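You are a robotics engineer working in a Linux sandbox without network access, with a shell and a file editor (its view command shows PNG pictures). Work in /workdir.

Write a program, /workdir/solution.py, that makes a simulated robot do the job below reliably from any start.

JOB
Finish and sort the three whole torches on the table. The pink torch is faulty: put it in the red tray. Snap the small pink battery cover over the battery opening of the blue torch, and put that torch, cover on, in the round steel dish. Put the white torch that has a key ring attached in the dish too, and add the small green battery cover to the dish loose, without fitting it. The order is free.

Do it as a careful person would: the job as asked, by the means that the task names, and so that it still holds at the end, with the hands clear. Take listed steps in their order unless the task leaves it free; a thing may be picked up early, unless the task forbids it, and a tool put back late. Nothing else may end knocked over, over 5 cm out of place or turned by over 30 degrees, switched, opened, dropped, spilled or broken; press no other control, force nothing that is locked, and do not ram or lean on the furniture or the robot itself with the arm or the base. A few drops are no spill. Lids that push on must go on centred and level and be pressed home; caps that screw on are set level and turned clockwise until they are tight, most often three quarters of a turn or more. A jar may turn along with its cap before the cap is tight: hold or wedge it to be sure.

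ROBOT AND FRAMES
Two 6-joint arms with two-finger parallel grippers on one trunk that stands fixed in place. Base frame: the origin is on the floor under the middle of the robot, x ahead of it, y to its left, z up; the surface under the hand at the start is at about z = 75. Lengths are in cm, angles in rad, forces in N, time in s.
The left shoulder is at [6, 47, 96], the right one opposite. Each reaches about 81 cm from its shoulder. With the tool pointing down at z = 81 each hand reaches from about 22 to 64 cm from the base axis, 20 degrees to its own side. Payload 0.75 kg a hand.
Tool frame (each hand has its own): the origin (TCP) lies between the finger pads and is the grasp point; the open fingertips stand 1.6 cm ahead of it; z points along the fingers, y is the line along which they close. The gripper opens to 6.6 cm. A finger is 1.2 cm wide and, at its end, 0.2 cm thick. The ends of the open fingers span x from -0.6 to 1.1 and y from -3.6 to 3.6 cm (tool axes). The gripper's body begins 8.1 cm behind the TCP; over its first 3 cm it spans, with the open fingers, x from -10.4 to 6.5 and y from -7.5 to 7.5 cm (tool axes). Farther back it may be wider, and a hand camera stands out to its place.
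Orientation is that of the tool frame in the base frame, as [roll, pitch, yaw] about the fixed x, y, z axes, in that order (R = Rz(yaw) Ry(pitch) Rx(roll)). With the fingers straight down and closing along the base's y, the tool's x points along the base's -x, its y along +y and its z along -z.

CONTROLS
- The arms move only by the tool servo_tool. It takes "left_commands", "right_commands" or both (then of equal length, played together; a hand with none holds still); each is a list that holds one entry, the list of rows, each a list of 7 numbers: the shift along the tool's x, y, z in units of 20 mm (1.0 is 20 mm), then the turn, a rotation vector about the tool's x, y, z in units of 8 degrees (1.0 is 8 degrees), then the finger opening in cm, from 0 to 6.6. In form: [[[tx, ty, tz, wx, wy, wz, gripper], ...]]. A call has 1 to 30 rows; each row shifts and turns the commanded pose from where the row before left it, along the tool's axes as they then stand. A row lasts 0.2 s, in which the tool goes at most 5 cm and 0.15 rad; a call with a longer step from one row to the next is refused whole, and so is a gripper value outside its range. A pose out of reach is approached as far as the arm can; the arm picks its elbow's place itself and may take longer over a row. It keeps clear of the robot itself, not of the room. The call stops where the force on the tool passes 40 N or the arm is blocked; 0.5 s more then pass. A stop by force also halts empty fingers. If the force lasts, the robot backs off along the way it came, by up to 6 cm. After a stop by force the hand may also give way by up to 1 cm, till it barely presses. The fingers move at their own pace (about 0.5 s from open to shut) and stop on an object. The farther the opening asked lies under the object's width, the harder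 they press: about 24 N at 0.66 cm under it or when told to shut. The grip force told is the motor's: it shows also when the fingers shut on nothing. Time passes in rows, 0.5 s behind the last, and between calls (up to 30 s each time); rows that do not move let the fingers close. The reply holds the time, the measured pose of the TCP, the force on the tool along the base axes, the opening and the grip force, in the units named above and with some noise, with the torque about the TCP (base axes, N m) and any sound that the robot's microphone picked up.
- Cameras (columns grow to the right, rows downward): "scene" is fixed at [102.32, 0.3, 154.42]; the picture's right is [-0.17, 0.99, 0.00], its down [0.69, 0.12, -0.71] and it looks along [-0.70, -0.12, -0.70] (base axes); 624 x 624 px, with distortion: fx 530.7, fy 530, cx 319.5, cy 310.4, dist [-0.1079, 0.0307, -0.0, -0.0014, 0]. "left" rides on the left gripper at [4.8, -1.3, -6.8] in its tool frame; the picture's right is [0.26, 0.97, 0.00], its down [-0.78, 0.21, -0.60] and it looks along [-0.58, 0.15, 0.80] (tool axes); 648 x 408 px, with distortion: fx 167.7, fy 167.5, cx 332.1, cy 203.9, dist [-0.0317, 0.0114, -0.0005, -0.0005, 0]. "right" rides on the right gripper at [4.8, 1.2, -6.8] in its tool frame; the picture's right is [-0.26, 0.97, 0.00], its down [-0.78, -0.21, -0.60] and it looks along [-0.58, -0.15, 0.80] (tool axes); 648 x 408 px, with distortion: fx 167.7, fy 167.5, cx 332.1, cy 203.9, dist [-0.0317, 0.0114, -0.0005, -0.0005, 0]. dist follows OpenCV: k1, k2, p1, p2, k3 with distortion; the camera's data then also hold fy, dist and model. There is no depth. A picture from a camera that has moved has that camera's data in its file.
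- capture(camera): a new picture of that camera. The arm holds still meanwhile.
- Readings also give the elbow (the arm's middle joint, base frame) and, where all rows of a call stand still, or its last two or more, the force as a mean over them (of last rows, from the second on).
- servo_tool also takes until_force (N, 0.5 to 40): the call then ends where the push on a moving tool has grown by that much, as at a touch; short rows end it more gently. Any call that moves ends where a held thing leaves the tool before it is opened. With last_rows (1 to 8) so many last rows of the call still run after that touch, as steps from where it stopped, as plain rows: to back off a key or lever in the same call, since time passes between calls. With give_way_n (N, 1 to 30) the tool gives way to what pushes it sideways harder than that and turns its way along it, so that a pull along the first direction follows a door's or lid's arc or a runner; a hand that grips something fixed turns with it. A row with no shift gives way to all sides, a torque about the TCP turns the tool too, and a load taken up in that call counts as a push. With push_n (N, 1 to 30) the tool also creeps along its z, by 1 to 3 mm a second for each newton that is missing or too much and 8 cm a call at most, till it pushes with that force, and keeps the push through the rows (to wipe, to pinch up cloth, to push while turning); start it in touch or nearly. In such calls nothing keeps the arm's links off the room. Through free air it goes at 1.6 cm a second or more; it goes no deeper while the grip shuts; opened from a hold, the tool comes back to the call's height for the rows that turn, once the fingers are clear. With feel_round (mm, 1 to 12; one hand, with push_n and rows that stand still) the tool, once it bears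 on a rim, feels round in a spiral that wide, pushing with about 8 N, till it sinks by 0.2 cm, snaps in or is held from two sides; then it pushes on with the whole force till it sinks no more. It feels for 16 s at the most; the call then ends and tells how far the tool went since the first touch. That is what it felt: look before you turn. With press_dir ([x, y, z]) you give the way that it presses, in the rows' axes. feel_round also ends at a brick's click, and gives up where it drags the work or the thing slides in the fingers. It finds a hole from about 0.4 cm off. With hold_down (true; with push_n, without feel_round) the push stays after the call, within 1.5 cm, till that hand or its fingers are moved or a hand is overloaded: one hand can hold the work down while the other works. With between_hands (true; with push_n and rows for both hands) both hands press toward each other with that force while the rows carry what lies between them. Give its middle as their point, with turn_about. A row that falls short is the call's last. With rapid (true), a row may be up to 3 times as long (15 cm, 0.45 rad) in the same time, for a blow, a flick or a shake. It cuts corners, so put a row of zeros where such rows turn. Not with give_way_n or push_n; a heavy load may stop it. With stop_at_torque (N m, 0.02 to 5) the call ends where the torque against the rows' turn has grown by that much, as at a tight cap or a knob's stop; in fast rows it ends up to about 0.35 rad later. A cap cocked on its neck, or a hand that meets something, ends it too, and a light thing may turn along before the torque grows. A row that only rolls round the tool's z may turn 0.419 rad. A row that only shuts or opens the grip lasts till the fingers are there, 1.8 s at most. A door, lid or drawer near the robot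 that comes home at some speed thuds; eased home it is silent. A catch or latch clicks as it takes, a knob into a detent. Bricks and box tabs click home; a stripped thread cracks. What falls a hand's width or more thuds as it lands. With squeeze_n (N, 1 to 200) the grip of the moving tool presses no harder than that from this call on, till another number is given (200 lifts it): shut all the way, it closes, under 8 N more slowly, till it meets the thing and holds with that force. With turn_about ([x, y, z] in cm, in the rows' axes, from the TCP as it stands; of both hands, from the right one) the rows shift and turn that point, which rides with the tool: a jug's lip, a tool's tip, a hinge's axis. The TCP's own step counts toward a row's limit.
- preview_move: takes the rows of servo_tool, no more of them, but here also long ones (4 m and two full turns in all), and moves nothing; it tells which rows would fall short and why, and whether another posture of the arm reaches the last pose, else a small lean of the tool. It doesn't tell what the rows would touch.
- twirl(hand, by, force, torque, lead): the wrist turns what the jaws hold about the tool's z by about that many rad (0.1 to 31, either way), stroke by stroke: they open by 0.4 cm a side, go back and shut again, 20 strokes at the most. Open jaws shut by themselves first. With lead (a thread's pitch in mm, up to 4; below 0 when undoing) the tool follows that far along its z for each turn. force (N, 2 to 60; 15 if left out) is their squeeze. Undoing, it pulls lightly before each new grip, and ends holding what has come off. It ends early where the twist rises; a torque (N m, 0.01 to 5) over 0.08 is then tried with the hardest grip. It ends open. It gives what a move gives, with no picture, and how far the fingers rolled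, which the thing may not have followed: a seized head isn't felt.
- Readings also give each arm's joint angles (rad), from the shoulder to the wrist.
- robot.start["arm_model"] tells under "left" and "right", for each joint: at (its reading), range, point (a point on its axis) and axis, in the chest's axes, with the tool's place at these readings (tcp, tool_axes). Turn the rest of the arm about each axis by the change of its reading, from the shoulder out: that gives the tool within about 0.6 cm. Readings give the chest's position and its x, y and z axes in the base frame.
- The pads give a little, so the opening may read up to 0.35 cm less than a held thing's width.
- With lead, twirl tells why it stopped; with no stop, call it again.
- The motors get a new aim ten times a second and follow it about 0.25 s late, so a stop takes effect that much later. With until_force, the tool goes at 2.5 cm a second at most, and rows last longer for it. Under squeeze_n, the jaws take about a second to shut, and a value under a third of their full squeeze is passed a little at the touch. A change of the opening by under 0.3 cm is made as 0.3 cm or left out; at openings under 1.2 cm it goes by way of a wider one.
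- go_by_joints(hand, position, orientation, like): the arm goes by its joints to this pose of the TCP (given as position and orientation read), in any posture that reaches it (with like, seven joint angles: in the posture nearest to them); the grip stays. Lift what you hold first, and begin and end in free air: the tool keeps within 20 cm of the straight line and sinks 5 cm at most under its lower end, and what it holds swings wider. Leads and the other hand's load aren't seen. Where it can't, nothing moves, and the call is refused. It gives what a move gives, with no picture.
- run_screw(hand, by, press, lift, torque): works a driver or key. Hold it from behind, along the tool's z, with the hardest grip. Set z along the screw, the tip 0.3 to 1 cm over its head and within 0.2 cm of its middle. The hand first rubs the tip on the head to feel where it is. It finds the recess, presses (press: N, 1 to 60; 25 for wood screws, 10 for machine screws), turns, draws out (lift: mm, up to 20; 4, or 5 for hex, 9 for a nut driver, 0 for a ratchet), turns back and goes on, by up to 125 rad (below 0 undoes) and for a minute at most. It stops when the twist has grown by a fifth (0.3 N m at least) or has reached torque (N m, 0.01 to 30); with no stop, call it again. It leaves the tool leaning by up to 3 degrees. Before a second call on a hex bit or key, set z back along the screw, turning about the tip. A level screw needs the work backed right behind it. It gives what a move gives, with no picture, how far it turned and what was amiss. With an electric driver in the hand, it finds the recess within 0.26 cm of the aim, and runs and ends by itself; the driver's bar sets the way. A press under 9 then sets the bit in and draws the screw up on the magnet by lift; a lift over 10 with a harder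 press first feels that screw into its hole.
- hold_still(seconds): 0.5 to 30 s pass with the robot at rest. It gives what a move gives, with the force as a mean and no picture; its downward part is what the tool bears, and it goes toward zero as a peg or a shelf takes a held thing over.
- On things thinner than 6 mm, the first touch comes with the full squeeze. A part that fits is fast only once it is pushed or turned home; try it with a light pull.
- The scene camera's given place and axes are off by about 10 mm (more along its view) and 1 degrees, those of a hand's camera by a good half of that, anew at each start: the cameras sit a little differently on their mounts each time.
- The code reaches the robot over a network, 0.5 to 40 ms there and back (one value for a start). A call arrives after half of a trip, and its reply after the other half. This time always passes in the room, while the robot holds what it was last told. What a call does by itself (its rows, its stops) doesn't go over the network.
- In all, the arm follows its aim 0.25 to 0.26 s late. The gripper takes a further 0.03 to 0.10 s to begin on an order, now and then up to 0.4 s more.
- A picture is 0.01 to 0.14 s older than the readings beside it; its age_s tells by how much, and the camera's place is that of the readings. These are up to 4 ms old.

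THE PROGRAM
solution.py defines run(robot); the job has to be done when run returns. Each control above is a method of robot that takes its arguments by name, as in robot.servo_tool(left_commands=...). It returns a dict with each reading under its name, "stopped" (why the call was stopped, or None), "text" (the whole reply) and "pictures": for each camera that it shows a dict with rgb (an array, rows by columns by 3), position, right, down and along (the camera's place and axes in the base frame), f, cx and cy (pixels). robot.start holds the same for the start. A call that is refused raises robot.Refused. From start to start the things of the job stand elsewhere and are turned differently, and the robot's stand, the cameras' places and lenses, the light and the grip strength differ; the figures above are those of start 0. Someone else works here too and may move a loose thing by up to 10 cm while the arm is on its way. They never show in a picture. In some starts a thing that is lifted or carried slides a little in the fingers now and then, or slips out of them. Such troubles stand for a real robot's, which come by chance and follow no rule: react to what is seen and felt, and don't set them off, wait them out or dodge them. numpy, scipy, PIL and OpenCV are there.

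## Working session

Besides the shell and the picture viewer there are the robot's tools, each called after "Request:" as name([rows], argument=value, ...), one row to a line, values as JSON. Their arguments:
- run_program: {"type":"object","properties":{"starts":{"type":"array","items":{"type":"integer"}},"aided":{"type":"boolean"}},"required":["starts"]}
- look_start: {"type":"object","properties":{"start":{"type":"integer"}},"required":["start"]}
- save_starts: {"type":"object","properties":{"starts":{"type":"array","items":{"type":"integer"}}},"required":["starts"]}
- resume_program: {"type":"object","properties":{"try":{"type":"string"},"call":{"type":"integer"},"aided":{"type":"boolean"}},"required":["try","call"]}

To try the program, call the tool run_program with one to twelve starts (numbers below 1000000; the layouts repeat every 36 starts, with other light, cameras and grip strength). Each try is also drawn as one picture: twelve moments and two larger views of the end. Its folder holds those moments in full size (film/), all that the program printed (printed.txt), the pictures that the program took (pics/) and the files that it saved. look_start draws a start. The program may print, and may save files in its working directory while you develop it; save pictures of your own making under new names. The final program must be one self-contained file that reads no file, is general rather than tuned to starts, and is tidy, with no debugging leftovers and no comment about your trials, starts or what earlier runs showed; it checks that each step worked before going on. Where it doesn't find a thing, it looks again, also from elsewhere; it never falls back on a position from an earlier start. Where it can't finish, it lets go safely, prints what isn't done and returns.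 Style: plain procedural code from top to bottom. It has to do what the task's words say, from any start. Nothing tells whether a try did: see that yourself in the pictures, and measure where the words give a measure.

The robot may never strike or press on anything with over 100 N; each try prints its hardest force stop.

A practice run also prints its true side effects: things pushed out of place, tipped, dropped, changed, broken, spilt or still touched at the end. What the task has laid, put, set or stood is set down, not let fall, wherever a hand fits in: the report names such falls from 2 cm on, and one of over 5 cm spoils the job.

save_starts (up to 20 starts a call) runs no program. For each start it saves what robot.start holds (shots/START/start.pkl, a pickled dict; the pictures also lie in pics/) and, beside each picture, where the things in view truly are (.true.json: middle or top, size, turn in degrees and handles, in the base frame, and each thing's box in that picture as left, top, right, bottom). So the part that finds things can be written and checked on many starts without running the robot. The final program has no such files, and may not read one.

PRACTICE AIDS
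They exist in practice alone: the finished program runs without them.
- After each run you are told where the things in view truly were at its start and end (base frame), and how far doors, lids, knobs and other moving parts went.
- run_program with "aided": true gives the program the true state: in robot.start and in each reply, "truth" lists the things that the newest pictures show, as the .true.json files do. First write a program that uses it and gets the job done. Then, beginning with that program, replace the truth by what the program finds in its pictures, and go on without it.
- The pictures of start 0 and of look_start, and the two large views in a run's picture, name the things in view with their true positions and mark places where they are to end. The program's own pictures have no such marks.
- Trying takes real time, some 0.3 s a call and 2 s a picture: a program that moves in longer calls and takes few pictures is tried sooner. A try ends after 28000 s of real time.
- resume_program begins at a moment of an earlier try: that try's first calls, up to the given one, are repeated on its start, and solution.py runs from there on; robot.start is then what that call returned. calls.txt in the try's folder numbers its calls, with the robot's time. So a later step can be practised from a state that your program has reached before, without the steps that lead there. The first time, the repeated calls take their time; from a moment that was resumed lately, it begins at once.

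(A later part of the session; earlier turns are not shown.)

```bash
cd /workdir/dev; cat col.py find.py see.py plan.py
```

```text
# ---------------------------------------------------------------- colours

GROUND = np.array([56, 57, 63.0])           # the table's dark ground in neutral light
HUES = [("white", 240, 241, 239), ("white", 244, 244, 233), ("blue", 198, 228, 246), ("blue", 140, 180, 215), ("pink", 245, 211, 228),
        ("pink", 215, 160, 185), ("pink", 150, 90, 112), ("green", 140, 224, 166), ("green", 80, 165, 105),
        ("red", 232, 100, 88), ("red", 175, 50, 42), ("other", 240, 230, 192), ("other", 125, 105, 80),
        ("other", 100, 130, 205), ("other", 100, 170, 50), ("other", 100, 160, 160)]


def colour_cast(view):
    """The tint of the picture, from the darker half of the table's ground."""
    pixels = project(view, level_grid((20, -45), (100, 180), 0.5, TABLE))
    seen = sample(cv2.blur(view["rgb"].astype(np.float32), (3, 3)), pixels)[inside(view, pixels)]
    if len(seen) < 100:
        return np.ones(3)
    coolness = (seen[:, 2] - seen[:, 0]) / (seen.sum(1) + 30)
    low, high = np.quantile(coolness, [0.7, 0.92])
    cast = np.median(seen[(coolness >= low) & (coolness <= high)], axis=0) / GROUND
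    return cast / cast.mean()


def colour_masks(view):
    """For each colour, how light the picture is where it has that colour; "burnt" is too bright to tell."""
    if "masks" not in view:
        rgb = cv2.GaussianBlur(view["rgb"].astype(np.float32), (0, 0), 0.6) + 1
        cast, misses = colour_cast(view), []
        for _, *hue in HUES:
            hue = np.float32(hue * cast)
            expected = rgb[..., hue.argmin(), None] * (hue / hue.min())
            misses.append(np.log(np.minimum(expected, 255) / rgb).std(-1) + (expected[..., hue.argmax()] > 380))
        misses[0] -= 0.004
        misses[1] -= 0.006
        names = np.array([hue[0] for hue in HUES])[np.argmin(misses, axis=0)]
        light = np.clip((rgb.max(-1) - 85) / 170, 0, 1)
        view["masks"] = {name: light * (names == name) for name in ("white", "blue", "pink", "green", "red", "other")}
        view["masks"]["burnt"] = view["masks"]["white"] * (rgb.max(-1) > 245)
    return view["masks"]


# ---------------------------------------------------------------- finding things

def silhouette(shape, pose, eye, level, cell, half):
    """How a shape looks from the eye, drawn on a level in a grid of that cell size round the shape's origin."""
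    image = np.zeros((2 * half + 1,) * 2, np.uint8)
    for shade, points in shape["parts"]:
        outward = carry(pose, points) - eye
        flat = (eye + outward * ((level - eye[2]) / outward[:, 2:]))[:, :2] - pose[:2, 3]
        hull = cv2.convexHull(np.int32((flat[:, ::-1] / cell + half) * 16))
        cv2.fillConvexPoly(image, hull, int(255 * shade), cv2.LINE_8, 4)
    return image.astype(np.float32) / 255


def match_silhouettes(view, thing, middle, reach):
    """How well the thing's colour and silhouette match within reach (cm) of a place.
    Returns a grid of places, and the scores by way of resting, yaw and place."""
    masks, colour, cell = colour_masks(view), thing["colour"], thing["cell"]
    level, half = TABLE + thing["level"], int(0.5 * thing["length"] / cell) + 10
    count = np.int32(np.multiply(reach, [1, 1]) / cell) + half
    grid = level_grid(np.array(middle[:2]) - count * cell, 2 * count + 1, cell, level)
    pixels = project(view, grid)
    seen = np.float32(inside(view, pixels))
    own = sample(masks[colour], pixels) * seen
    image = own if colour in ("white", "red") else own + sample(masks["burnt"], pixels) * seen
    spot = (int(thing["length"] / 2 / cell),) * 2
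    tinted = cv2.blur(own, spot) > 0.12 * cv2.blur(image, spot)
    disc = cv2.getStructuringElement(cv2.MORPH_ELLIPSE, (9, 9))
    scores = []
    for rest in thing["rests"]:
        for yaw in thing["yaws"]:
            drawn = silhouette(thing["shape"], on_table(*middle[:2], yaw) @ rest, view["pose"][:3, 3], level, cell, half)
            near = cv2.dilate(np.float32(drawn > 0), disc)
            near /= near.sum()
            drawn -= (drawn * near).sum()
            mean, square, product = (cv2.filter2D(source, -1, kernel) for source, kernel in
                                     ((image, near), (image ** 2, near), (image, drawn * near)))
            spread = np.sqrt((np.maximum(square - mean ** 2, 0) + 0.01) * (drawn ** 2 * near).sum())
            scores.append((tinted * product / spread)[half:-half, half:-half])
    grid = grid[half:-half, half:-half, :2]
    return grid, np.reshape(scores, (len(thing["rests"]), len(thing["yaws"]), *grid.shape[:2]))


def identify(view, thing, place):
    """The thing's pose near a place, either end first and resting in any of its ways, and its merit (0 to 1)."""
    grid, scores = match_silhouettes(view, thing, place, 1.5)
    yaws, found = thing["yaws"], []
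    best_yaw = yaws[scores.max((0, 2, 3)).argmax()]
    for rest, by_yaw in zip(thing["rests"], scores):
        for end in (0, np.pi):
            options = by_yaw * (np.cos(yaws - best_yaw - end) > 0.8)[:, None, None]
            k, i, j = np.unravel_index(options.argmax(), options.shape)
            if options[k, i, j] > max(scores.max() - 0.15, 0):
                pose, share = refit(view, thing, on_table(*grid[i, j], yaws[k]) @ rest)
                found.append(((options[k, i, j] + share) / 2, pose))
    merit, pose = max(found, key=lambda pair: pair[0], default=(0, None))
    if merit and is_lying(pose):
        side = np.sign(pose[2, 1])
        if darkness(view, pose, [-1.1, 0.8 * side, -0.55], [-1.1, 0.8 * side, 0.7]) < 0:      # the slot's side
            pose = refit(view, thing, on_table(*pose[:2, 3], heading(pose)) @ LYING[int(side > 0)])[0]
    return merit, pose


def darkness(view, pose, here, there):
    """By what share one spot of a torch is darker than another."""
    spots = np.array([here, there])[:, None] + np.outer(np.linspace(-0.4, 0.4, 7), [1, 0, 0])
    first, second = sample(view["rgb"].mean(2, dtype=np.float32), project(view, carry(pose, spots))).mean(1)
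    return 1 - first / (second + 1)


def refit(view, thing, pose):
    """A thing's pose on the table brought onto its outline, and the share of the outline that was found."""
    size = view["lens"][0, 0] / np.linalg.norm(view["pose"][:3, 3] - pose[:3, 3])
    return fit_pose(thing["shape"], pose, [view], thing["image"], [1, 1, 0.03, 0.02, 0.02, 0.3],
                    (max(0.5 * size, 3), 3, 2, 2))


def search(view, thing, middle, reach):
    """The likeliest poses of the thing within reach of a place, with their merits, best first."""
    grid, scores = match_silhouettes(view, thing, middle, reach)
    best, found = scores.max((0, 1)), []
    least = max(best.max() - 0.15, 0.45)
    while best.max() > least and len(found) < 4:
        place = grid[np.unravel_index(best.argmax(), best.shape)]
        best[np.linalg.norm(grid - place, axis=-1) < 0.7 * thing["length"]] = 0
        found.append(identify(view, thing, place))
    return sorted((pair for pair in found if pair[0] > 0.55), key=lambda pair: -pair[0])


# ---------------------------------------------------------------- looking with a hand

def snap_view(arm):
    """A picture from the hand's camera, posed as the arm believes."""
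    view = make_view(arm["robot"].capture(camera=arm["side"])["pictures"][arm["side"]])
    arm["read"] = view["given"] @ inv(arm["given mount"])
    solved = solve_joints(arm["chain"], arm["read"], arm["joints"])
    arm["joints"] = arm["joints"] if solved is None else solved
    view["given"], view["pose"] = arm["read"] @ arm["mount"], tool_pose(arm) @ arm["mount"]
    return view


def look(world, arm):
    """A picture located on the table's print, which also tells where the tool truly is."""
    view = snap_view(arm)
    believed = view["pose"]
    nearest = min(world["map"][1:], key=lambda other: np.linalg.norm(other["pose"][:2, 3] - believed[:2, 3]))
    for search in (1.5, 4.0):
        view["pose"] = believed
        view["located"] = locate(view, [world["map"][0], nearest], search) >= 25
        if view["located"]:
            arm["drift"] = gap(arm["read"], view["pose"] @ inv(arm["mount"]))
            return view
    view["pose"] = believed
    return view


def scene_view(world):
    view = make_view(world["robot"].capture(camera="scene")["pictures"]["scene"])
    view["pose"] = world["map"][0]["pose"]
    return view


def park(arm):
    """Takes a hand up and aside, where it hides nothing from the scene camera."""
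    place = hand([28, 36 if arm["side"] == "left" else -38, 100], 0)
    if np.linalg.norm(gap(tool_pose(arm), place)[:3]) > 4:
        now = tool_pose(arm)
        clear = raised(now, max(TABLE + 14 - now[2, 3], 0.1))
        if not move(arm, clear, place):
            move(arm, place)


def calibrate(arm):
    """Finds the camera's place on the gripper from the fingers, held up against the wall."""
    side = 1 if arm["side"] == "left" else -1
    move(arm, hand([48, 20 * side, 103], -0.55 * side, [0.85, -0.52 * side]))
    shots = []
    for opening in (2.5, WIDE):
        set_grip(arm, opening)
        shots.append((snap_view(arm), arm["opening"]))
    arm["mount"], share = fit_mount(shots, arm["given mount"])
    return share


def survey(world):
    """Calibrates both hands, and ties pictures from them and from the scene camera into one map."""
    scene = make_view(world["robot"].start["pictures"]["scene"])
    views = [scene]
    for arm, side in zip(world["arms"], (1, -1)):
        move(arm, hand([30, 24 * side, 102], 0))
    for arm, side in zip(world["arms"], (1, -1)):
        calibrate(arm)
        for x, y, z in ((46, 16, 95), (32, 8, 92), (32, 30, 95)):
            move(arm, hand([x, y * side, z], -0.5 * side))
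            view = snap_view(arm)
            if locate(view, [scene], 6) >= 30:
                views.append(view)
        park(arm)
    adjust(views, [(0.8, 0.012)] + [(1.0, 0.08)] * (len(views) - 1))
    world["map"] = views


# ---------------------------------------------------------------- planning grips and places
# A grip style is (end, pitch, roll, place): the end of the thing toward which the hand's camera lies, the lean
# of the fingers toward the thing's +x and their lean across it (rad), and the x at which they take it.

BY_THE_HEAD = [(end, pitch, roll, 2.0) for end in (1, -1) for pitch in np.radians([0, 15, -15, 30, -30])
               for roll in np.radians([0, 8, -8, 15, -15, 21, -21, 26, -26, 30, -30, 34, -34, 38, -38, 42, -42])]
BY_THE_EDGES = [(end, pitch, 0, -0.2) for end in (1, -1) for pitch in np.radians([0, 12, -12, 24, -24])]
FROM_TAIL = [(1, np.radians(40), 0, -1.1)]             # leaves the battery opening free for the other hand
FROM_SQUARE_END = [(-1, np.radians(-24), 0, -0.2)]     # faces that grip
UPENDING = [(end, np.radians(pitch), 0, -1.1)          # grips in which a torch can be stood on its lens
            for end, pitch in ((1, 24), (1, 32), (1, 40), (-1, 44), (-1, 52))]
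HOVER = 9.0                                      # how far back the hand looks before it takes a thing
CARRY = 4.7                                      # height of a carried thing's lowest point
FLOOR = 0.4                                      # height of the vessels' floors
OUT_OF_REACH = 100.0                             # the cost of a pose that can't be had
MIDDLE = np.array([32.0, -2.0])                  # both arms reach here with ease
TRUNK_EDGE = np.array([17.5, 83.3])              # x and z of the upper front edge of the robot's trunk


def hand_points(opening):
    """Points on the fingers and on the gripper's body, in the tool frame."""
    fingers = [(x, side * (opening / 2 + y), TIP - back) for back in np.arange(0, 9.7, 0.6) for side in (-1, 1)
               for x in np.linspace(-0.5 - min(0.35 * back, 2), 0.5 + 0.17 * back, 3)
               for y in (0, min(0.2 + 0.45 * back, 3))]
    rail = [(x, y, -8.1) for x in (-4, -2, 0, 2.5) for y in np.linspace(-7.5, 7.5, 11)]
    housing = [(x, y, -8.1) for x in np.linspace(-10.4, 6.5, 13) for y in np.linspace(-3, 3, 5)]
    housing += [(-10.4, y, z) for z in (-9.5, -11) for y in np.linspace(-3, 3, 5)]
    return np.array(fingers + rail + housing)


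def rest_of(thing, pose):
    """The way of resting that comes nearest to a pose; for a torch on its lens, standing."""
    return STANDING if is_on_lens(pose) else max(thing["rests"], key=lambda rest: rest[2, :3] @ pose[2, :3])


def make_grip(thing, pose, style):
    """The tool's pose in the thing's frame for a grip style, with the thing's width and the opening to come with."""
    rest = rest_of(thing, pose)
    end, pitch, roll, place = style
    tool = frame(carry(rest, [place, 0, 0.12]), turn([roll, 0, 0]) @ hand(np.zeros(3), np.pi * (end > 0), [pitch, 0])[:3, :3])
    skin = thing["shape"]["skin"]
    width = np.ptp(carry(inv(tool) @ rest, skin[np.abs(skin[:, 0] - place) < 0.8])[:, 1])
    opening = width + 1.4 - abs(roll)
    tool = backed(tool, 0.7)
    lowest = carry(tool, [(x, y * (opening / 2 + 0.2), TIP) for x in (-0.5, 0.5) for y in (-1, 1)])[:, 2].min()
    tool = backed(tool, max((0 if thing["flat"] else 0.25 - 0.4 * abs(roll)) - lowest, 0) / -tool[2, 2])
    return {"tool": inv(rest) @ tool, "width": width, "opening": opening, "rest": rest, "style": style}


def is_within(thing, vessel):
    return (thing["pose"] is not None and vessel["pose"] is not None
            and np.linalg.norm(thing["pose"][:2, 3] - vessel["pose"][:2, 3]) < 5)


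def obstacles(world, besides, target=None):
    """A search tree over the known things and the hands that hold one, besides one thing.
    A vessel counts as filled to its rim unless it is the target or has that thing in it."""
    clouds = [np.zeros((1, 3))]
    for thing in world["things"].values():
        if thing["pose"] is not None and thing is not besides:
            clouds.append(carry(thing["pose"], thing["shape"]["skin"]))
            if "mouth" in thing["shape"] and thing is not target and not is_within(besides, thing):
                clouds.append(carry(thing["pose"], thing["shape"]["mouth"]))
    for arm in world["arms"]:
        if arm["load"] and arm["load"]["thing"] is not besides:
            clouds.append(carry(tool_pose(arm), hand_points(arm["opening"])))
    return cKDTree(np.vstack(clouds))


def crowding(tree, points, margin):
    return float((np.maximum(1 - tree.query(points, distance_upper_bound=margin)[0] / margin, 0) ** 2).sum())


def pose_cost(arm, pose, points, tree):
    """How awkward a tool pose is: far out, crowded, or with the gripper's body over the table's outskirts."""
    body = carry(pose, points)
    off_trunk = np.linalg.norm(np.maximum(body[:, ::2] - TRUNK_EDGE, 0), axis=1).min()
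    if stretch(arm, pose) > 0.985 or off_trunk < 0.8 or body[points[:, 2] < -2, 2].min() < TABLE + 0.8:
        return OUT_OF_REACH
    outlying = np.linalg.norm(carry(pose, [-10, 0, -8])[:2] - MIDDLE) - np.linalg.norm(pose[:2, 3] - MIDDLE)
    return ((max(stretch(arm, pose) - 0.89, 0) / 0.06) ** 2 + max(3 - off_trunk, 0) ** 2
            + 0.02 * (outlying + 16) + crowding(tree, body, 1.0))


def cheapest(options):
    """Of (cost, pairs of an arm and a tool pose, anything) the cheapest whose poses the joints can take, or None."""
    for option in sorted((option for option in options if option[0] < OUT_OF_REACH), key=lambda option: option[0]):
        if all(joints_for(arm, pose) is not None for arm, pose in option[1]):
            return option
    return None


def approach(arm, tool, points, tree):
    """The cost of taking a thing with the tool at a pose, and the poses that the arm needs for it."""
    hover = backed(tool, HOVER)
    cost = pose_cost(arm, tool, points, tree)
    if cost < OUT_OF_REACH and pose_cost(arm, hover, points, tree) >= OUT_OF_REACH:
        cost = OUT_OF_REACH
    return cost, [(arm, tool), (arm, hover), (arm, raised(tool, CARRY))]


def best_grip(arm, thing, pose, styles, tree):
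    """The cost of the best of these styles for taking a thing at a pose, and that grip."""
    options = []
    for style in styles:
        grip = make_grip(thing, pose, style)
        cost, needs = approach(arm, pose @ grip["tool"], hand_points(grip["opening"]), tree)
        options.append((cost + 1.5 * style[1] ** 2 + 10 * style[2] ** 2, needs, grip))
    best = cheapest(options)
    return (best[0], best[2]) if best else (OUT_OF_REACH, None)


def lowest_point(load, tool):
    return carry(tool @ load["pose"], load["thing"]["shape"]["skin"])[:, 2].min()


def table_places(world, thing, rest, yaws=ALL_ROUND[::2], next_step=lambda pose, tree: (0, [])):
    """Options for a thing's pose on free spots in front of the robot; next_step tells the cost of what is to
    follow there, and the tool poses that it needs."""
    tree, places = obstacles(world, thing), []
    for spot in level_grid((28, -20), (7, 17), 2.0, TABLE).reshape(-1, 3):
        room = tree.query(spot + [0, 0, 2])[0]
        for yaw in yaws if room > 0.5 * thing["length"] + 1.2 else ():
            pose = on_table(*spot[:2], yaw) @ rest
            cost, needs = next_step(pose, tree)
            places.append((cost + 0.04 * np.linalg.norm(spot[:2] - MIDDLE) + 0.2 * max(7 - room, 0), needs, pose))
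    return [place for place in places if place[0] < OUT_OF_REACH]


def places_to_take(world, thing, rest, arm, style):
    """Options for a thing's pose at which an arm can then take it in a style."""
    grip = make_grip(thing, rest, style)
    points = hand_points(grip["opening"] + 1)
    return table_places(world, thing, rest, ALL_ROUND, lambda pose, tree: approach(arm, pose @ grip["tool"], points, tree))


def place_on_table(world, arm, places):
    """The one of these places at which the arm best sets its load down, or None."""
    load = arm["load"]
    tree, points, options = obstacles(world, load["thing"]), hand_points(arm["opening"] + 2), []
    for cost, needs, pose in places:
        tool = pose @ inv(load["pose"])
        own_cost, own_needs = approach(arm, tool, points, tree)
        turning = np.linalg.norm(gap(tool_pose(arm), tool)[3:])
        options.append((cost + own_cost + 0.1 * turning, own_needs + needs, pose))
    best = cheapest(options)
    return best[2] if best else None


def place_in_vessel(world, arm, vessel, aside):
    """The tool pose for setting the load down in a vessel, pointing away from the arm and `aside` (cm) of the
    middle, or None where the arm doesn't reach it."""
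    load = arm["load"]
    tree, points, options = obstacles(world, load["thing"], vessel), hand_points(arm["opening"] + 0.6), []
    middle = vessel["pose"][:2, 3]
    outward = middle - arm["chain"]["points"][0, :2]
    outward /= np.linalg.norm(outward)
    across = np.array([-outward[1], outward[0]])
    yaw, lean = yaw_and_lean(load["rest"] @ load["tool"])
    for swing in ALL_ROUND:
        for kept, extra in ((1, 0), (0.65, 0), (0.3, 0), (0.3, 0.15), (0.3, 0.3), (0, 0), (0, 0.45)):
            tool = hand(np.zeros(3), yaw + swing, kept * turn([0, 0, swing])[:2, :2] @ lean + extra * outward)
            pose = tool @ load["pose"]
            height = TABLE + FLOOR + 0.2 - lowest_point(load, tool)
            fall = height + pose[2, 3] - TABLE - FLOOR - load["thing"]["level"]
            astray = 3 * (pose[:2, 0] @ across) ** 2 + 0.15 * abs(wrapped(yaw + swing - yaw_and_lean(tool_pose(arm))[0])) + 1.5 * max(fall - 0.4, 0) ** 2
            for step in ((0, 0), (0.8, 0), (-0.8, 0), (0, 0.6), (0, -0.6)) if astray < 6 else ():
                spot = middle + step[0] * outward + (aside + step[1]) * across
                tool = frame([*(spot - pose[:2, 3]), height], tool[:3, :3])
                cost = pose_cost(arm, tool, points, tree) + astray + 0.3 * np.linalg.norm(step)
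                cost += 0.3 * crowding(tree, carry(tool @ load["pose"], load["thing"]["shape"]["skin"]), 0.5)
                options.append((cost, [(arm, tool), (arm, raised(tool, CARRY))], tool))
    best = cheapest(options)
    return best[2] if best else None
```

```bash
cd /workdir/dev; cat act.py job.py
```

```text
# ---------------------------------------------------------------- finding, taking and setting down

def is_taken_for_another(world, thing, pose):
    """Whether a sighting is rather another thing, or a place where a close look has twice found nothing."""
    for other in world["things"].values():
        if other is not thing and other["pose"] is not None and "flat" in other and "flat" in thing:
            if other["length"] >= thing["length"] and np.linalg.norm(other["pose"][:2, 3] - pose[:2, 3]) < 2.2:
                return other["colour"] == thing["colour"] or thing["colour"] == "white"
    return sum(np.linalg.norm(place - pose[:2, 3]) < 2 for place in thing["misses"]) >= 2


def sight(world, view, thing, middle=(46, -3), reach=(29, 47)):
    """Takes the thing's pose from a picture; tells whether it was there."""
    for merit, pose in search(view, thing, middle, reach):
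        if merit > 0.62 and not is_taken_for_another(world, thing, pose):
            thing["pose"] = pose
            return True
    return False


def find(world, thing):
    """Looks for a thing all over the table: with the scene camera, then with the hands from several places."""
    free = [arm for arm in world["arms"] if not arm["load"]]
    for arm in free:
        park(arm)
    if sight(world, scene_view(world), thing):
        return True
    for arm in free:
        side = 1 if arm["side"] == "left" else -1
        for x, y in ((30, 26), (48, 22), (48, 4), (30, 6)):
            move(arm, hand([x, y * side, 98], -0.5 * side))
            if sight(world, look(world, arm), thing, (x + 6, (y - 3) * side), 17):
                park(arm)
                return True
        park(arm)
    thing["pose"] = None
    return False


def confirm(world, arm, thing):
    """Measures a thing from close above; forgets its pose if it isn't where it was thought to be."""
    view = look(world, arm)
    if is_on_lens(thing["pose"]):
        pose, merit = refit(view, thing, thing["pose"])
    else:
        merit, pose = identify(view, thing, thing["pose"][:2, 3])
    trace("confirm", thing["name"], round(merit, 2), view["located"], pose)
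    if merit < 0.6:
        thing["misses"].append(thing["pose"][:2, 3])
    thing["pose"] = pose if merit >= 0.6 else None
    return thing["pose"] is not None


def withdraw(arm):
    """Backs the open fingers away from where they are."""
    now = tool_pose(arm)
    if not move(arm, backed(now, 4), raised(backed(now, 6), 3)):
        move(arm, raised(tool_pose(arm), 8))


def still_holds(arm):
    """Whether the load is still between the fingers; if not, the hand is cleared and the thing counts as lost."""
    load = arm["load"]
    if load and arm["opening"] > 0.55 * load["width"]:
        load["thing"]["pose"] = tool_pose(arm) @ load["pose"]
        return True
    if load:
        trace("lost", load["thing"]["name"], arm["opening"])
        load["thing"]["pose"], arm["load"] = None, None
        set_grip(arm, load["width"] + 1.5)
        withdraw(arm)
    return False


def pick(world, arm, thing, styles):
    """Takes a thing in the best of the styles, looking at it again and again on the way; tells whether it is held."""
    for other in world["arms"]:
        if other is not arm and not other["load"]:
            park(other)
    for glance in range(3):
        grip = best_grip(arm, thing, thing["pose"], styles, obstacles(world, thing))[1]
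        if grip is None:
            return False
        hover = backed(thing["pose"] @ grip["tool"], HOVER)
        if glance and np.linalg.norm(gap(tool_pose(arm), hover) * [1, 1, 1, 10, 10, 10]) < 2.5:
            break
        arm["grip"] = grip["opening"]
        if not (move(arm, hover) and confirm(world, arm, thing)):
            return False
    trace("pick", arm["side"], thing["name"], np.degrees(grip["style"][1:]), grip["style"][0], round(grip["width"], 2))
    arm["grip"] = grip["opening"]
    for back in (3.5, 0.9 if thing["flat"] else 0.4):
        through = settle(arm, backed(thing["pose"] @ grip["tool"], back), moves=2)
        view = look(world, arm)
        pose, share = refit(view, thing, thing["pose"])
        trace(" near", through, view["located"], round(share, 2), pose)
        if not through or share < 0.4 or np.linalg.norm(pose[:3, 3] - thing["pose"][:3, 3]) > 0.8:
            thing["pose"] = None
            withdraw(arm)
            return False
        thing["pose"] = pose
    tool = thing["pose"] @ grip["tool"]
    if thing["flat"]:
        settle(arm, raised(tool, 0.4), moves=2)
        move(arm, raised(tool, -0.25))
        relax(arm)
    else:
        settle(arm, tool, 0.1)
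    trace(" at", gap(tool_pose(arm), tool))
    return take_hold(arm, thing, grip)


def take_hold(arm, thing, grip):
    """Shuts the fingers, which squares the thing up between them; tells whether they stand as wide as it is."""
    slip = gap(inv(grip["tool"]), inv(tool_pose(arm)) @ thing["pose"]) * [1, 0, 1, 0, 1, 0]
    set_grip(arm, 0)
    arm["load"] = dict(grip, thing=thing, pose=nudged(inv(grip["tool"]), slip))
    trace(" shut", arm["opening"], round(grip["width"], 2), slip)
    if abs(arm["opening"] + 0.15 - grip["width"]) > 0.15 + 0.25 * grip["width"]:
        let_go(arm)
        thing["pose"] = None
    return still_holds(arm)


def let_go(arm, room=0.9):
    set_grip(arm, arm["opening"] + room)
    arm["load"] = None
    withdraw(arm)


def measure_load(world, arm, image=bright_blue):
    """Looks, and finds how the load has slid, pivoted and rolled between the pads.
    Returns the picture, posed in the tool's frame, and the share of the load's outline found in it."""
    load, view = arm["load"], dict(look(world, arm), pose=arm["mount"])
    axis = load["pose"][:3, 0] * [1, 0, 1] / np.linalg.norm(load["pose"][::2, 0])
    jaws = frame(load["pose"][:3, 3], np.column_stack([axis, [0, 1, 0], np.cross(axis, [0, 1, 0])]))
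    shape, flat = load["thing"]["shape"], load["thing"]["flat"]
    roll = 0.15 if shape is OPEN_TORCH and load["rest"] is STANDING else 0.002
    pose, share = fit_pose(shape, inv(jaws) @ load["pose"], [dict(view, pose=inv(jaws) @ arm["mount"])], image,
                           [0.4, 0.03, 0.05 if flat else 0.25, roll, 0.02 if flat else 0.15, 0.004], (10, 5, 3, 2, 2))
    trace(" load", view["located"], round(share, 2), gap(np.eye(4), load["tool"] @ jaws @ pose))
    if share > 0.45:
        load["pose"] = jaws @ pose
    return view, share


def carry_over(arm, goal):
    """Lifts the load and carries it to above a tool pose; tells whether it got there in the fingers."""
    lifted = [raised(pose, max(TABLE + CARRY - lowest_point(arm["load"], pose), 0)) for pose in (tool_pose(arm), goal)]
    through = move(arm, *lifted)
    return still_holds(arm) and through


def lower_onto(world, arm, pose):
    """Carries the load to a pose on the table and keeps hold of it; tells whether it got there."""
    if pose is None or not carry_over(arm, pose @ inv(arm["load"]["pose"])):
        return False
    for height in (1.0, 0.05):
        measure_load(world, arm)
        settle(arm, raised(pose @ inv(arm["load"]["pose"]), height), 0.1)
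        if not still_holds(arm):
            return False
    return True


def set_down(world, arm, places):
    """Sets the load down at the best of some places, or else right below; tells whether that went as planned."""
    load = arm["load"]
    pose = place_on_table(world, arm, places)
    trace("set down", load["thing"]["name"], pose)
    planned = lower_onto(world, arm, pose)
    if arm["load"]:
        if not planned:
            move(arm, raised(tool_pose(arm), TABLE + 0.3 - lowest_point(load, tool_pose(arm))))
            load["thing"]["pose"] = None
        let_go(arm, 2.2)
    if planned and load["rest"] is STANDING and not is_on_lens(pose):
        load["thing"]["pose"] = None                # a torch doesn't keep its balance on its narrow side
    load["thing"]["misses"] = []
    return planned


def put_back(world, arm):
    """Frees a hand."""
    if still_holds(arm):
        set_down(world, arm, table_places(world, arm["load"]["thing"], arm["load"]["rest"]))


def easiest_arm(world, thing, arms, styles):
    """The cost of taking a thing where it is, and the arm that does it best."""
    tree = obstacles(world, thing)
    return min(((best_grip(arm, thing, thing["pose"], styles, tree)[0], arm) for arm in arms), key=lambda pair: pair[0])


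def bring_in_reach(world, thing, arms, styles, places):
    """Sees to it that one of these arms can take a thing in one of these styles: where that is awkward, it is
    first moved to the best of places(). Returns that arm, or None."""
    any_style = BY_THE_EDGES if thing["flat"] else BY_THE_HEAD
    for moved in range(3):
        if thing["pose"] is None and not find(world, thing):
            return None
        cost, arm = easiest_arm(world, thing, arms, styles)
        helping_cost, helper = easiest_arm(world, thing, world["arms"], any_style)
        trace("reach", thing["name"], round(cost, 1), round(helping_cost, 1))
        if cost < min(helping_cost + 4 * (moved + 1), OUT_OF_REACH):
            return arm
        if not (pick(world, helper, thing, any_style) and set_down(world, helper, places())):
            return None
    return None


def is_in_place(world, arm, vessel):
    """Whether a vessel under the hand still stands where it was seen."""
    fits = [refit(view, vessel, vessel["pose"]) for view in (scene_view(world), look(world, arm))]
    trace(" vessel", *[(round(share, 2), gap(vessel["pose"], pose)) for pose, share in fits])
    return any(share > 0.35 and np.linalg.norm(pose[:2, 3] - vessel["pose"][:2, 3]) < 0.7 for pose, share in fits)


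def put_in(world, arm, vessel, aside):
    """Sets the load down in a vessel, which is looked at again just before; tells whether it was let go there."""
    for _ in range(3):
        if vessel["pose"] is None and not find(world, vessel):
            return False
        goal = place_in_vessel(world, arm, vessel, aside)
        trace("put in", arm["load"]["thing"]["name"], goal)
        if goal is None or not carry_over(arm, goal):
            return False
        if is_in_place(world, arm, vessel):
            break
        vessel["pose"] = None
        if not carry_over(arm, frame([*(MIDDLE - goal[:2, 3]), 0]) @ goal):
            return False
    else:
        return False
    move(arm, raised(goal, 3.8), raised(goal, 2.7))
    look(world, arm)
    for height in (2.7, 2.1, 1.5, 1.0, 0.5, 0):
        move(arm, raised(goal, height))
        trace(" down", height, gap(tool_pose(arm), raised(goal, height)), arm["force"], arm["opening"])
        if height < 2.5 and tool_pose(arm)[2, 3] - goal[2, 3] - height > 0.3:       # it has landed on something
            relax(arm)
            break
    if not still_holds(arm):
        return False
    let_go(arm)
    return True


# ---------------------------------------------------------------- fitting the cover
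# The right hand (the holder) keeps the torch standing on the table and watches; the left one (the placer)
# lays the cover on the opening, lets go of it and presses it home with its shut fingertips.

def cover_is_on(world):
    """The cover snaps as it goes home and pops as it comes off."""
    sounds = [word for line in world["sounds"] for word in line.replace(",", " ").split() if word in ("snap", "pop")]
    return sounds[-1:] == ["snap"]


def work_places(world):
    """Poses in which the torch can stand while one hand holds it and the other fetches and presses the cover."""
    placer, holder = world["arms"]
    torch, cover = world["things"]["blue torch"], world["things"]["pink cover"]
    holding, placing = make_grip(torch, STANDING, FROM_TAIL[0]), make_grip(cover, cover["pose"], FROM_SQUARE_END[0])
    holder_points, placer_points = hand_points(holding["opening"]), hand_points(placing["opening"])
    fetching = cKDTree(np.vstack([carry(backed(cover["pose"] @ placing["tool"], back), placer_points)
                                  for back in (0, HOVER)]))

    def working(pose, tree):
        held, pressed = pose @ holding["tool"], frame([-1, 0, -2.5]) @ pose @ SEAT @ placing["tool"]
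        body = np.vstack([carry(pose, TORCH["skin"]), carry(held, holder_points)])
        cost = (pose_cost(placer, pressed, placer_points, tree) + 0.5 * crowding(tree, body, 2.0)
                + crowding(fetching, body, 4.0) + abs(heading(pose) - np.pi / 2)
                + 0.2 * max(pose[1, 3] + 5 - cover["pose"][1, 3], 0))
        return cost, [(placer, pose @ SEAT @ placing["tool"])]

    return table_places(world, torch, STANDING, np.radians([60, 75, 90, 105]), working)


def take_by_tail(world, holder):
    """Gets the blue torch into the holder's fingers with its opening free. Where the torch lies on its side
    or points the wrong way for that, it is first stood on its lens."""
    torch = world["things"]["blue torch"]
    for _ in range(6):
        if torch["pose"] is None and not find(world, torch):
            return False
        if is_lying(torch["pose"]) or easiest_arm(world, torch, [holder], FROM_TAIL)[0] > 4:
            arm = bring_in_reach(world, torch, world["arms"], UPENDING,
                                 lambda: places_to_take(world, torch, rest_of(torch, torch["pose"]), holder, FROM_TAIL[0]))
            if arm is not None and pick(world, arm, torch, UPENDING):
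                set_down(world, arm, places_to_take(world, torch, ON_LENS, holder, FROM_TAIL[0]))
        elif pick(world, holder, torch, FROM_TAIL):
            view = measure_load(world, holder)[0]
            trace(" window", darkness(view, holder["load"]["pose"], [-1, 0, 1.53], [1.6, 0, 1.3]))
            if darkness(view, holder["load"]["pose"], [-1, 0, 1.53], [1.6, 0, 1.3]) > 0.25:
                return True
            put_back(world, holder)
    return False


def brace_torch(world, holder):
    """Takes the blue torch by its tail and presses it lightly onto the table at a good place to work."""
    if not (take_by_tail(world, holder) and lower_onto(world, holder, place_on_table(world, holder, work_places(world)))):
        return False
    move(holder, raised(tool_pose(holder), -0.4))
    send(holder, [raised(holder["aim"], -0.4)] * 2)
    return measure_load(world, holder)[1] > 0.6 and still_holds(holder)


def cover_on_torch(holder, guess):
    """The cover's pose in the torch's frame as the holder's camera sees it, or None."""
    view = snap_view(holder)
    view["pose"] = inv(holder["load"]["pose"]) @ holder["mount"]
    pose, share = fit_pose(COVER, guess, [view], pinkness, [0.4, 0.4, 0.005, 0.002, 0.002, 0.08], (8, 4, 2, 2))
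    trace(" cover", round(share, 2), gap(SEAT, guess), gap(SEAT, pose))
    return pose if share > 0.3 else None


def lay_cover(world, holder, placer, aim=SEAT):
    """Lowers the held cover onto the opening and lets go of it there; returns its pose on the torch, or None."""
    torch = holder["load"]["thing"]["pose"]
    for height in (1.2, 0.6, 0.25, 0.15, 0.15, 0.15):
        goal = torch @ frame([0, 0, height]) @ aim @ inv(placer["load"]["pose"])
        if height > 1:
            settle(placer, goal, 0.1, 2)
            measure_load(world, placer, image=pinkness)
        else:
            creep(placer, goal)
        if not (still_holds(placer) and still_holds(holder)):
            return None
        believed = inv(torch) @ tool_pose(placer) @ placer["load"]["pose"]
        seen = cover_on_torch(holder, believed)
        if seen is None:
            return None
        placer["drift"][:3] += torch[:3, :3] @ (seen[:3, 3] - believed[:3, 3])
        if height < 0.3 and np.linalg.norm(gap(aim, seen)[:2]) < 0.1:
            break
    send(placer, [raised(placer["aim"], -0.15), raised(placer["aim"], -0.3)])
    set_grip(placer, placer["opening"] + 0.6)
    placer["load"] = None
    move(placer, raised(tool_pose(placer), 1.2))
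    return cover_on_torch(holder, frame(seen[:3, 3] * [1, 1, 0] + SEAT[:3, 3] * [0, 0, 1]))


def press_cover(world, holder, placer, seen):
    """Presses the loose cover home with the shut fingertips."""
    torch, facing = holder["load"]["thing"]["pose"], tool_pose(placer)[:3, :3]
    touching = frame(carry(torch @ seen, [0, 0, 0.38]) - facing @ [-0.5, 0, TIP], facing)
    set_grip(placer, 0)
    settle(placer, raised(touching, 0.5))
    creep(placer, raised(touching, 0.1))
    jacobian = forward(placer["chain"], placer["joints"])[1]
    down = jacobian @ (jacobian[2] / [1, 1, 1, 0.3, 0.3, 0.3])
    down /= -down[2]
    for _ in range(10):
        through = send(placer, [nudged(placer["aim"], down * depth) for depth in (0.15, 0.3, 0.45)])
        seen = cover_on_torch(holder, seen)
        trace(" press", placer["force"], placer["read"][:3, 3], holder["read"][:3, 3])
        if cover_is_on(world) or not through or seen is None or placer["force"][2] > 27:
            break
    move(placer, raised(tool_pose(placer), 1.5))


def fit_cover(world):
    """One try at snapping the pink cover on. If it works, the holder is left with the torch in its fingers."""
    placer, holder = world["arms"]
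    torch, cover = world["things"]["blue torch"], world["things"]["pink cover"]
    if (bring_in_reach(world, cover, [placer], FROM_SQUARE_END,
                       lambda: places_to_take(world, cover, np.eye(4), placer, FROM_SQUARE_END[0]))
            and brace_torch(world, holder) and pick(world, placer, cover, FROM_SQUARE_END)
            and carry_over(placer, torch["pose"] @ frame([4, 0, 1.8]) @ SEAT @ inv(placer["load"]["pose"]))):
        measure_load(world, placer, image=pinkness)
        save(world, "ahead")  # trace
        seen = lay_cover(world, holder, placer)
        if seen is not None:
            press_cover(world, holder, placer, seen)
        cover["pose"] = None
    put_back(world, placer)
    park(placer)
    if not cover_is_on(world):
        raise Done  # trace


# ---------------------------------------------------------------- the job

def deliver(world, thing, vessel, aside):
    """One try at bringing a thing into a vessel."""
    if vessel["pose"] is None and not find(world, vessel):
        return False
    arm = next((arm for arm in world["arms"] if arm["load"]), None)
    if arm is None:
        distances = [np.linalg.norm(vessel["pose"][:2, 3] - arm["chain"]["points"][0, :2]) for arm in world["arms"]]
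        arms = [arm for arm, distance in zip(world["arms"], distances) if distance <= max(min(distances), 56)]
        styles = BY_THE_EDGES if thing["flat"] else BY_THE_HEAD
        arm = bring_in_reach(world, thing, arms, styles, lambda: table_places(world, thing, rest_of(thing, thing["pose"])))
        if arm is None or not pick(world, arm, thing, styles):
            return False
    if put_in(world, arm, vessel, aside):
        return True
    put_back(world, arm)
    return False


def run(robot):
    sounds = []
    world = {"robot": robot, "sounds": sounds, "things": make_things(),
             "arms": [make_arm(robot, side, sounds) for side in ("left", "right")]}
    survey(world)
    things, view = world["things"], scene_view(world)
    for thing in things.values():
        sight(world, view, thing)
        trace(thing["name"], thing["pose"])
    for name, vessel, aside in (("pink torch", "tray", 0), ("green cover", "dish", 0), ("white torch", "dish", 1.8),
                                ("blue torch", "dish", -2.0)):
        if name in SKIP: continue  # trace
        for _ in range(4):
            if name == "blue torch" and not cover_is_on(world):
                fit_cover(world)
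            if (name != "blue torch" or cover_is_on(world)) and deliver(world, things[name], things[vessel], aside):
                break
    for arm in world["arms"]:
        put_back(world, arm)
        park(arm)
```

```bash
cd /workdir/dev; cat spy.py x7.py only.py; cat queue.txt replay.txt; cat ../tmp/l.py ../tmp/v.py ../tmp/p5.py ../tmp/s2.py; ls ../runs
```

```text
# ---- development only
import pickle, time, os, traceback
np.set_printoptions(suppress=True,linewidth=220,precision=2)
LOG=[]; OUT=open('trace.txt','w'); QUIET=[0]
def fmt(a):
    if isinstance(a,tuple): return ' '.join(map(fmt,a))
    if isinstance(a,np.ndarray) and a.shape==(4,4): return '<%s %s>'%(a[:3,3],np.degrees(Rotation.from_matrix(a[:3,:3]).as_euler('xyz')).round(0))
    if isinstance(a,np.ndarray) and a.shape==(6,): return str(np.r_[a[:3],np.degrees(a[3:]).round(1)])
    return str(a)
def trace(*a): print(len(LOG)-1,*map(fmt,a),file=OUT,flush=True)
def log(tag,r,**extra):
    d={k:v for k,v in r.items() if k not in('pictures',)}
    d['pictures']={c:{k:(cv2.imencode('.png',v)[1] if k=='rgb' else v) for k,v in p.items()} for c,p in r.get('pictures',{}).items()}
    d['tag']=tag; d.update(extra); LOG.append(d)
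def unlog(d):
    r={k:v for k,v in d.items() if k not in('tag','args')}
    r['pictures']={c:{k:(cv2.imdecode(v,cv2.IMREAD_COLOR) if k=='rgb' else v) for k,v in p.items()} for c,p in d['pictures'].items()}
    return r
class Spy:
    def __init__(s,robot):
        s.robot=robot; s.start=robot.start; s.Refused=robot.Refused; s.old=[]
        if robot.start['clock']>0.5 and 'FRESH' not in globals():
            d,n=open('/workdir/dev/replay.txt').read().split(); s.old=pickle.load(open(f'/workdir/runs/{d}/log.pkl','rb'))[:int(n)+1]; s.start=unlog(s.old[0])
        log('start',s.start)
    def __getattr__(s,name):
        def f(**k):
            if len(LOG)<len(s.old):
                d=s.old[len(LOG)]; r=unlog(d)
                if d['tag']!=name or repr(d['args'])!=repr(k): trace('MISMATCH',name,d['tag'])
                if d['tag']!=name: raise RuntimeError('replay')
            else: r=getattr(s.robot,name)(**k)
            log(name,r,args=k)
            ex=[l for l in r['text'].split('\n') if not l.startswith(('left_','right_','chest','clock','left joints','right joints','taken','stops so far'))]
            if ex: trace('!!',' | '.join(ex)[:200])
            if r.get('truth') and name=='capture' and k['camera']!='scene':
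                p=np.array(r['pictures'][k['camera']]['position'][:2])
                t=[(t['name'][:3],*t['centre'],t['yaw'],t['tilt']) for t in r['truth'] if t['name'] in('covered torch','torch','battery cover') and np.linalg.norm(p-t['centre'][:2])<11]
                if t: trace('      T',t)
            return r
        return f
VIEWS={}; WORLD=[]
_look,_survey,_run=look,survey,run
def look(world,arm):
    v=_look(world,arm); VIEWS[len(LOG)-1]=dict(pose=v['pose'],mount=arm['mount'],located=v['located'],load=arm['load'] and arm['load']['pose']); return v
def survey(world):
    _survey(world); WORLD.append(world); trace('map',len(world['map']))
def run(robot):
    t=time.time()
    try: _run(Spy(robot))
    except Done:
        try: after(WORLD[0])
        except Exception: traceback.print_exc(); traceback.print_exc(file=OUT)
    except Exception: traceback.print_exc(); traceback.print_exc(file=OUT)
    trace('real time',round(time.time()-t))
    pickle.dump(LOG,open('log.pkl','wb'))
    pickle.dump(dict(views=VIEWS,map=[{k:w[k] for k in('rgb','lens','dist','pose','given')} for w in WORLD[0]['map']] if WORLD else None),open('views.pkl','wb'))
class Done(Exception): pass
def save(world,name):
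    rb=world['robot']; world['robot']=None
    for a in world['arms']: a['robot']=None
    w=dict(world,things={k:{f:t[f] for f in('pose','misses')} for k,t in world['things'].items()},arms=[dict(a,load=a['load'] and dict(a['load'],thing=a['load']['thing']['name'])) for a in world['arms']],map=[{k:w[k] for k in('rgb','lens','dist','pose','given')} for w in world['map']])
    pickle.dump(w,open(name+'.pkl','wb')); world['robot']=rb
    for a in world['arms']: a['robot']=rb
    trace('STATE',name)
def restore(robot,path):
    w=pickle.load(open('/workdir/runs/'+path+'.pkl','rb')); w['robot']=robot; T=make_things()
    for k,t in T.items(): t.update(w['things'][k])
    w['things']=T
    for a in w['arms']:
        a['robot']=robot
        if a['load']: a['load']['thing']=T[a['load']['thing']]
    WORLD.append(w); return w
SKIP=()
def after(world): pass
import warnings; warnings.filterwarnings("ignore",message="Gimbal")
FRESH=1
def _run(robot):
    world=restore(robot,'034_start12/ahead'); placer,holder=world['arms']; world['things']['blue torch']['shape']=OPEN_TORCH
    Q=open('/workdir/dev/queue.txt').read().strip().split('\n'); open('/workdir/dev/queue.txt','w').write('\n'.join(Q[1:]))
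    dx,dy,dyaw=map(float,Q[0].split()); trace('CASE',dx,dy,dyaw)
    seen=lay_cover(world,holder,placer,frame([dx,dy,0])@SEAT@frame([0,0,0],turn([0,0,np.radians(dyaw)])))
    trace('LAID',gap(SEAT,seen))
    press_cover(world,holder,placer,seen); trace('RESULT',cover_is_on(world)); cover_on_torch(holder,seen)
SKIP=("pink torch","green cover","white torch")
034_start0 116
import sys,glob; sys.path.insert(0,'/workdir/dev')
from util import *
d=glob.glob('runs/'+sys.argv[1]+'*')[0]; L=pickle.load(open(d+'/log.pkl','rb')); s=sys.argv[2]
for i in range(int(sys.argv[3]),min(int(sys.argv[4])+1,len(L))):
    r=L[i]
    if s+'_position' in r:
        rows=r.get('args',{}).get(s+'_commands',[[]])[0]
        t=[(t['name'][:3],*t['centre'],t['yaw'],t['tilt']) for t in r.get('truth',[]) if t['name'] in('covered torch','torch','battery cover') and np.linalg.norm(np.array(r[s+'_position'][:2])-t['centre'][:2])<6]
        print(i,r['tag'][:5],len(rows),rows[-1][6] if rows else '',r[s+'_position'],np.degrees(r[s+'_orientation']).round(0),r[s+'_force'],r[s+'_opening'],r[s+'_grasp_force'],t)
    else: print(i,r['tag'])
import sys,glob; sys.path.insert(0,'/workdir/dev')
from util import *
# usage: v.py rundir cols call[:x0,y0,w] ...   (call index as in trace)
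d=glob.glob('runs/'+sys.argv[1]+'*')[0]; L=pickle.load(open(d+'/log.pkl','rb')); ims=[]
for a in sys.argv[3:]:
    n,*c=a.split(':'); r=L[int(n)]
    for cam,p in r['pictures'].items():
        i=cv2.imdecode(p['rgb'],cv2.IMREAD_COLOR)[...,::-1].copy()
        if c:
            x,y,w=map(int,c[0].split(',')); i=cv2.copyMakeBorder(i,400,400,400,400,0)[y+400-w//2:y+400+w//2,x+400-w//2:x+400+w//2]; i=cv2.resize(i,(420,420),interpolation=cv2.INTER_CUBIC)
        cv2.putText(i,f'{n} {cam}',(2,14),0,0.5,(0,255,255),1); ims.append(i)
mont(ims,int(sys.argv[2]))
import sys; sys.path.insert(0,'dev')
from util import *
use('geo','kin','arm','reg','fing','shape','models','col','find','see','plan','act','job')
N={'pink torch':'pink','blue torch':'blue','white torch':'white','pink cover':'pc','green cover':'gc','dish':'dish','tray':'tray'}
def trace(*a): pass
def P(p): return None if p is None else '(%.0f,%.0f,%.0f)'%(*p[:2,3],np.degrees(heading(p) if not is_on_lens(p) else np.arctan2(p[1,2],p[0,2])))
def grab(w,arm,th,styles):
    c,g=best_grip(arm,th,th['pose'],styles,obstacles(w,th))
    arm['load']=dict(g,thing=th,pose=inv(g['tool'])); arm['read']=th['pose']@g['tool']; arm['opening']=g['width']-.15
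    return '%s%.1f[%d,%d,%d]'%(arm['side'][0],c,g['style'][0],*np.degrees(g['style'][1:3]).round())
def job(i):
    class R: start=load_start(i)
    w={'arms':[make_arm(R,s,[]) for s in('left','right')],'things':make_things()}; T=truth(i); o=str(i); t0=time.time(); L,Rr=w['arms']
    for n in N:
        if N[n] not in T: continue
        t=T[N[n]]; th=w['things'][n]; th['pose']=on_table(*t['centre'][:2],np.radians(t['yaw']))@th['rests'][2 if n=='white torch' else 0]
    for n,v,aside in(('pink torch','tray',0),('green cover','dish',0),('white torch','dish',1.8)):
        th=w['things'][n]; ve=w['things'][v]
        if th['pose'] is None: continue
        d=[np.linalg.norm(ve['pose'][:2,3]-a['chain']['points'][0,:2]) for a in w['arms']]; arms=[a for a,x in zip(w['arms'],d) if x<=max(min(d),56)]
        st=BY_THE_EDGES if th['flat'] else BY_THE_HEAD
        c,arm=easiest_arm(w,th,arms,st)
        if c<100: o+=' '+n[0]+':'+grab(w,arm,th,st)+('' if place_in_vessel(w,arm,ve,aside) is not None else 'NOPLACE'); arm['load']=None
        else: o+=' '+n[0]+':RELAY'
        th['pose']=None
    b=w['things']['blue torch']; o+=' |'
    for k in range(4):
        if is_lying(b['pose']) or easiest_arm(w,b,[Rr],FROM_TAIL)[0]>4:
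            c,arm=easiest_arm(w,b,w['arms'],UPENDING); hc,h=easiest_arm(w,b,w['arms'],BY_THE_HEAD)
            if c>=min(hc+4,100):
                if hc>=100: o+=' STUCK'; break
                o+=' lay '+grab(w,h,b,BY_THE_HEAD); p=place_on_table(w,h,places_to_take(w,b,rest_of(b,b['pose']),Rr,FROM_TAIL[0])); h['load']=None; o+=str(P(p))
                if p is None: break
                s=i%2*2-1; b['pose']=on_table(*p[:2,3],heading(p))@frame([0,-2.4*s,0])@LYING[int(s<0)]
            else:
                o+=' up '+grab(w,arm,b,UPENDING); p=place_on_table(w,arm,places_to_take(w,b,ON_LENS,Rr,FROM_TAIL[0])); arm['load']=None; o+=str(P(p))
                if p is None: break
                b['pose']=p
        else:
            o+=' tail '+grab(w,Rr,b,FROM_TAIL); p=place_on_table(w,Rr,work_places(w)); o+=str(P(p))
            if p is not None: Rr['read']=p@Rr['load']['tool']; o+=' dish' if place_in_vessel(w,Rr,w['things']['dish'],-2) is not None else ' NODISH'
            break
    return o+' %.0fs'%(time.time()-t0)
import multiprocessing as mp
with mp.Pool(os.cpu_count()) as p: print(*p.map(job,range(36)),sep='\n')
import sys; sys.path.insert(0,'dev')
from util import *
use('geo','kin','arm','reg','fing','shape','models','col','find','see','plan')
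T=make_things(); ims=[]
for d,ns,name,xy,yaw in (('035_start0',(120,122,124,126),'pink cover',(36.1,1.8),-12),('035_start0',(102,105,108),'pink cover',(35.19,10),90),('034_start12',(79,82,85),'pink cover',(40.05,4.7),90),('030_start12',(198,201),'green cover',(26.87,-19.36),7)):
  L=pickle.load(open(f'runs/{d}/log.pkl','rb')); V=pickle.load(open(f'runs/{d}/views.pkl','rb'))['views']
  for n in ns:
    p=dict(list(L[n]['pictures'].values())[0]); p['rgb']=cv2.imdecode(p['rgb'],1); v=make_view(p); v['pose']=V[n]['pose']
    pose=refit(v,T[name],on_table(*xy,np.radians(yaw)))[0]; y,x=np.meshgrid(np.linspace(1.25,-1.25,200),np.linspace(-2.5,2.5,400),indexing='ij')
    pts=np.stack([x,y,0*x+0.3],-1); im=sample(v['rgb'],project(v,carry(pose,pts)))[...,::-1].copy()
    for k in range(-2,3): cv2.line(im,(200+80*k,0),(200+80*k,10),(0,255,255)); 
    cv2.putText(im,f'{d} {n}',(2,195),0,0.5,(0,255,255),1)
    ims.append(im)
mont(ims,3)
003_start0
004_start12
005_start12
006_start12
007_start4
008_start14
008_start2
008_start24
009_start0
010_start0
011_start0
012_start0
013_start0
014_start0
015_start0
016_start0
017_start0
018_start0
019_start0
020_start0
022_start0
023_start0
024_start0
025_start0
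026_start0
027_start0
028_start0
029_start0
030_start0
030_start12
031_start12
032_start0
033_start0
034_start0
034_start12
035_start0
036_start12
037_start12
038_start12
039_start12
```

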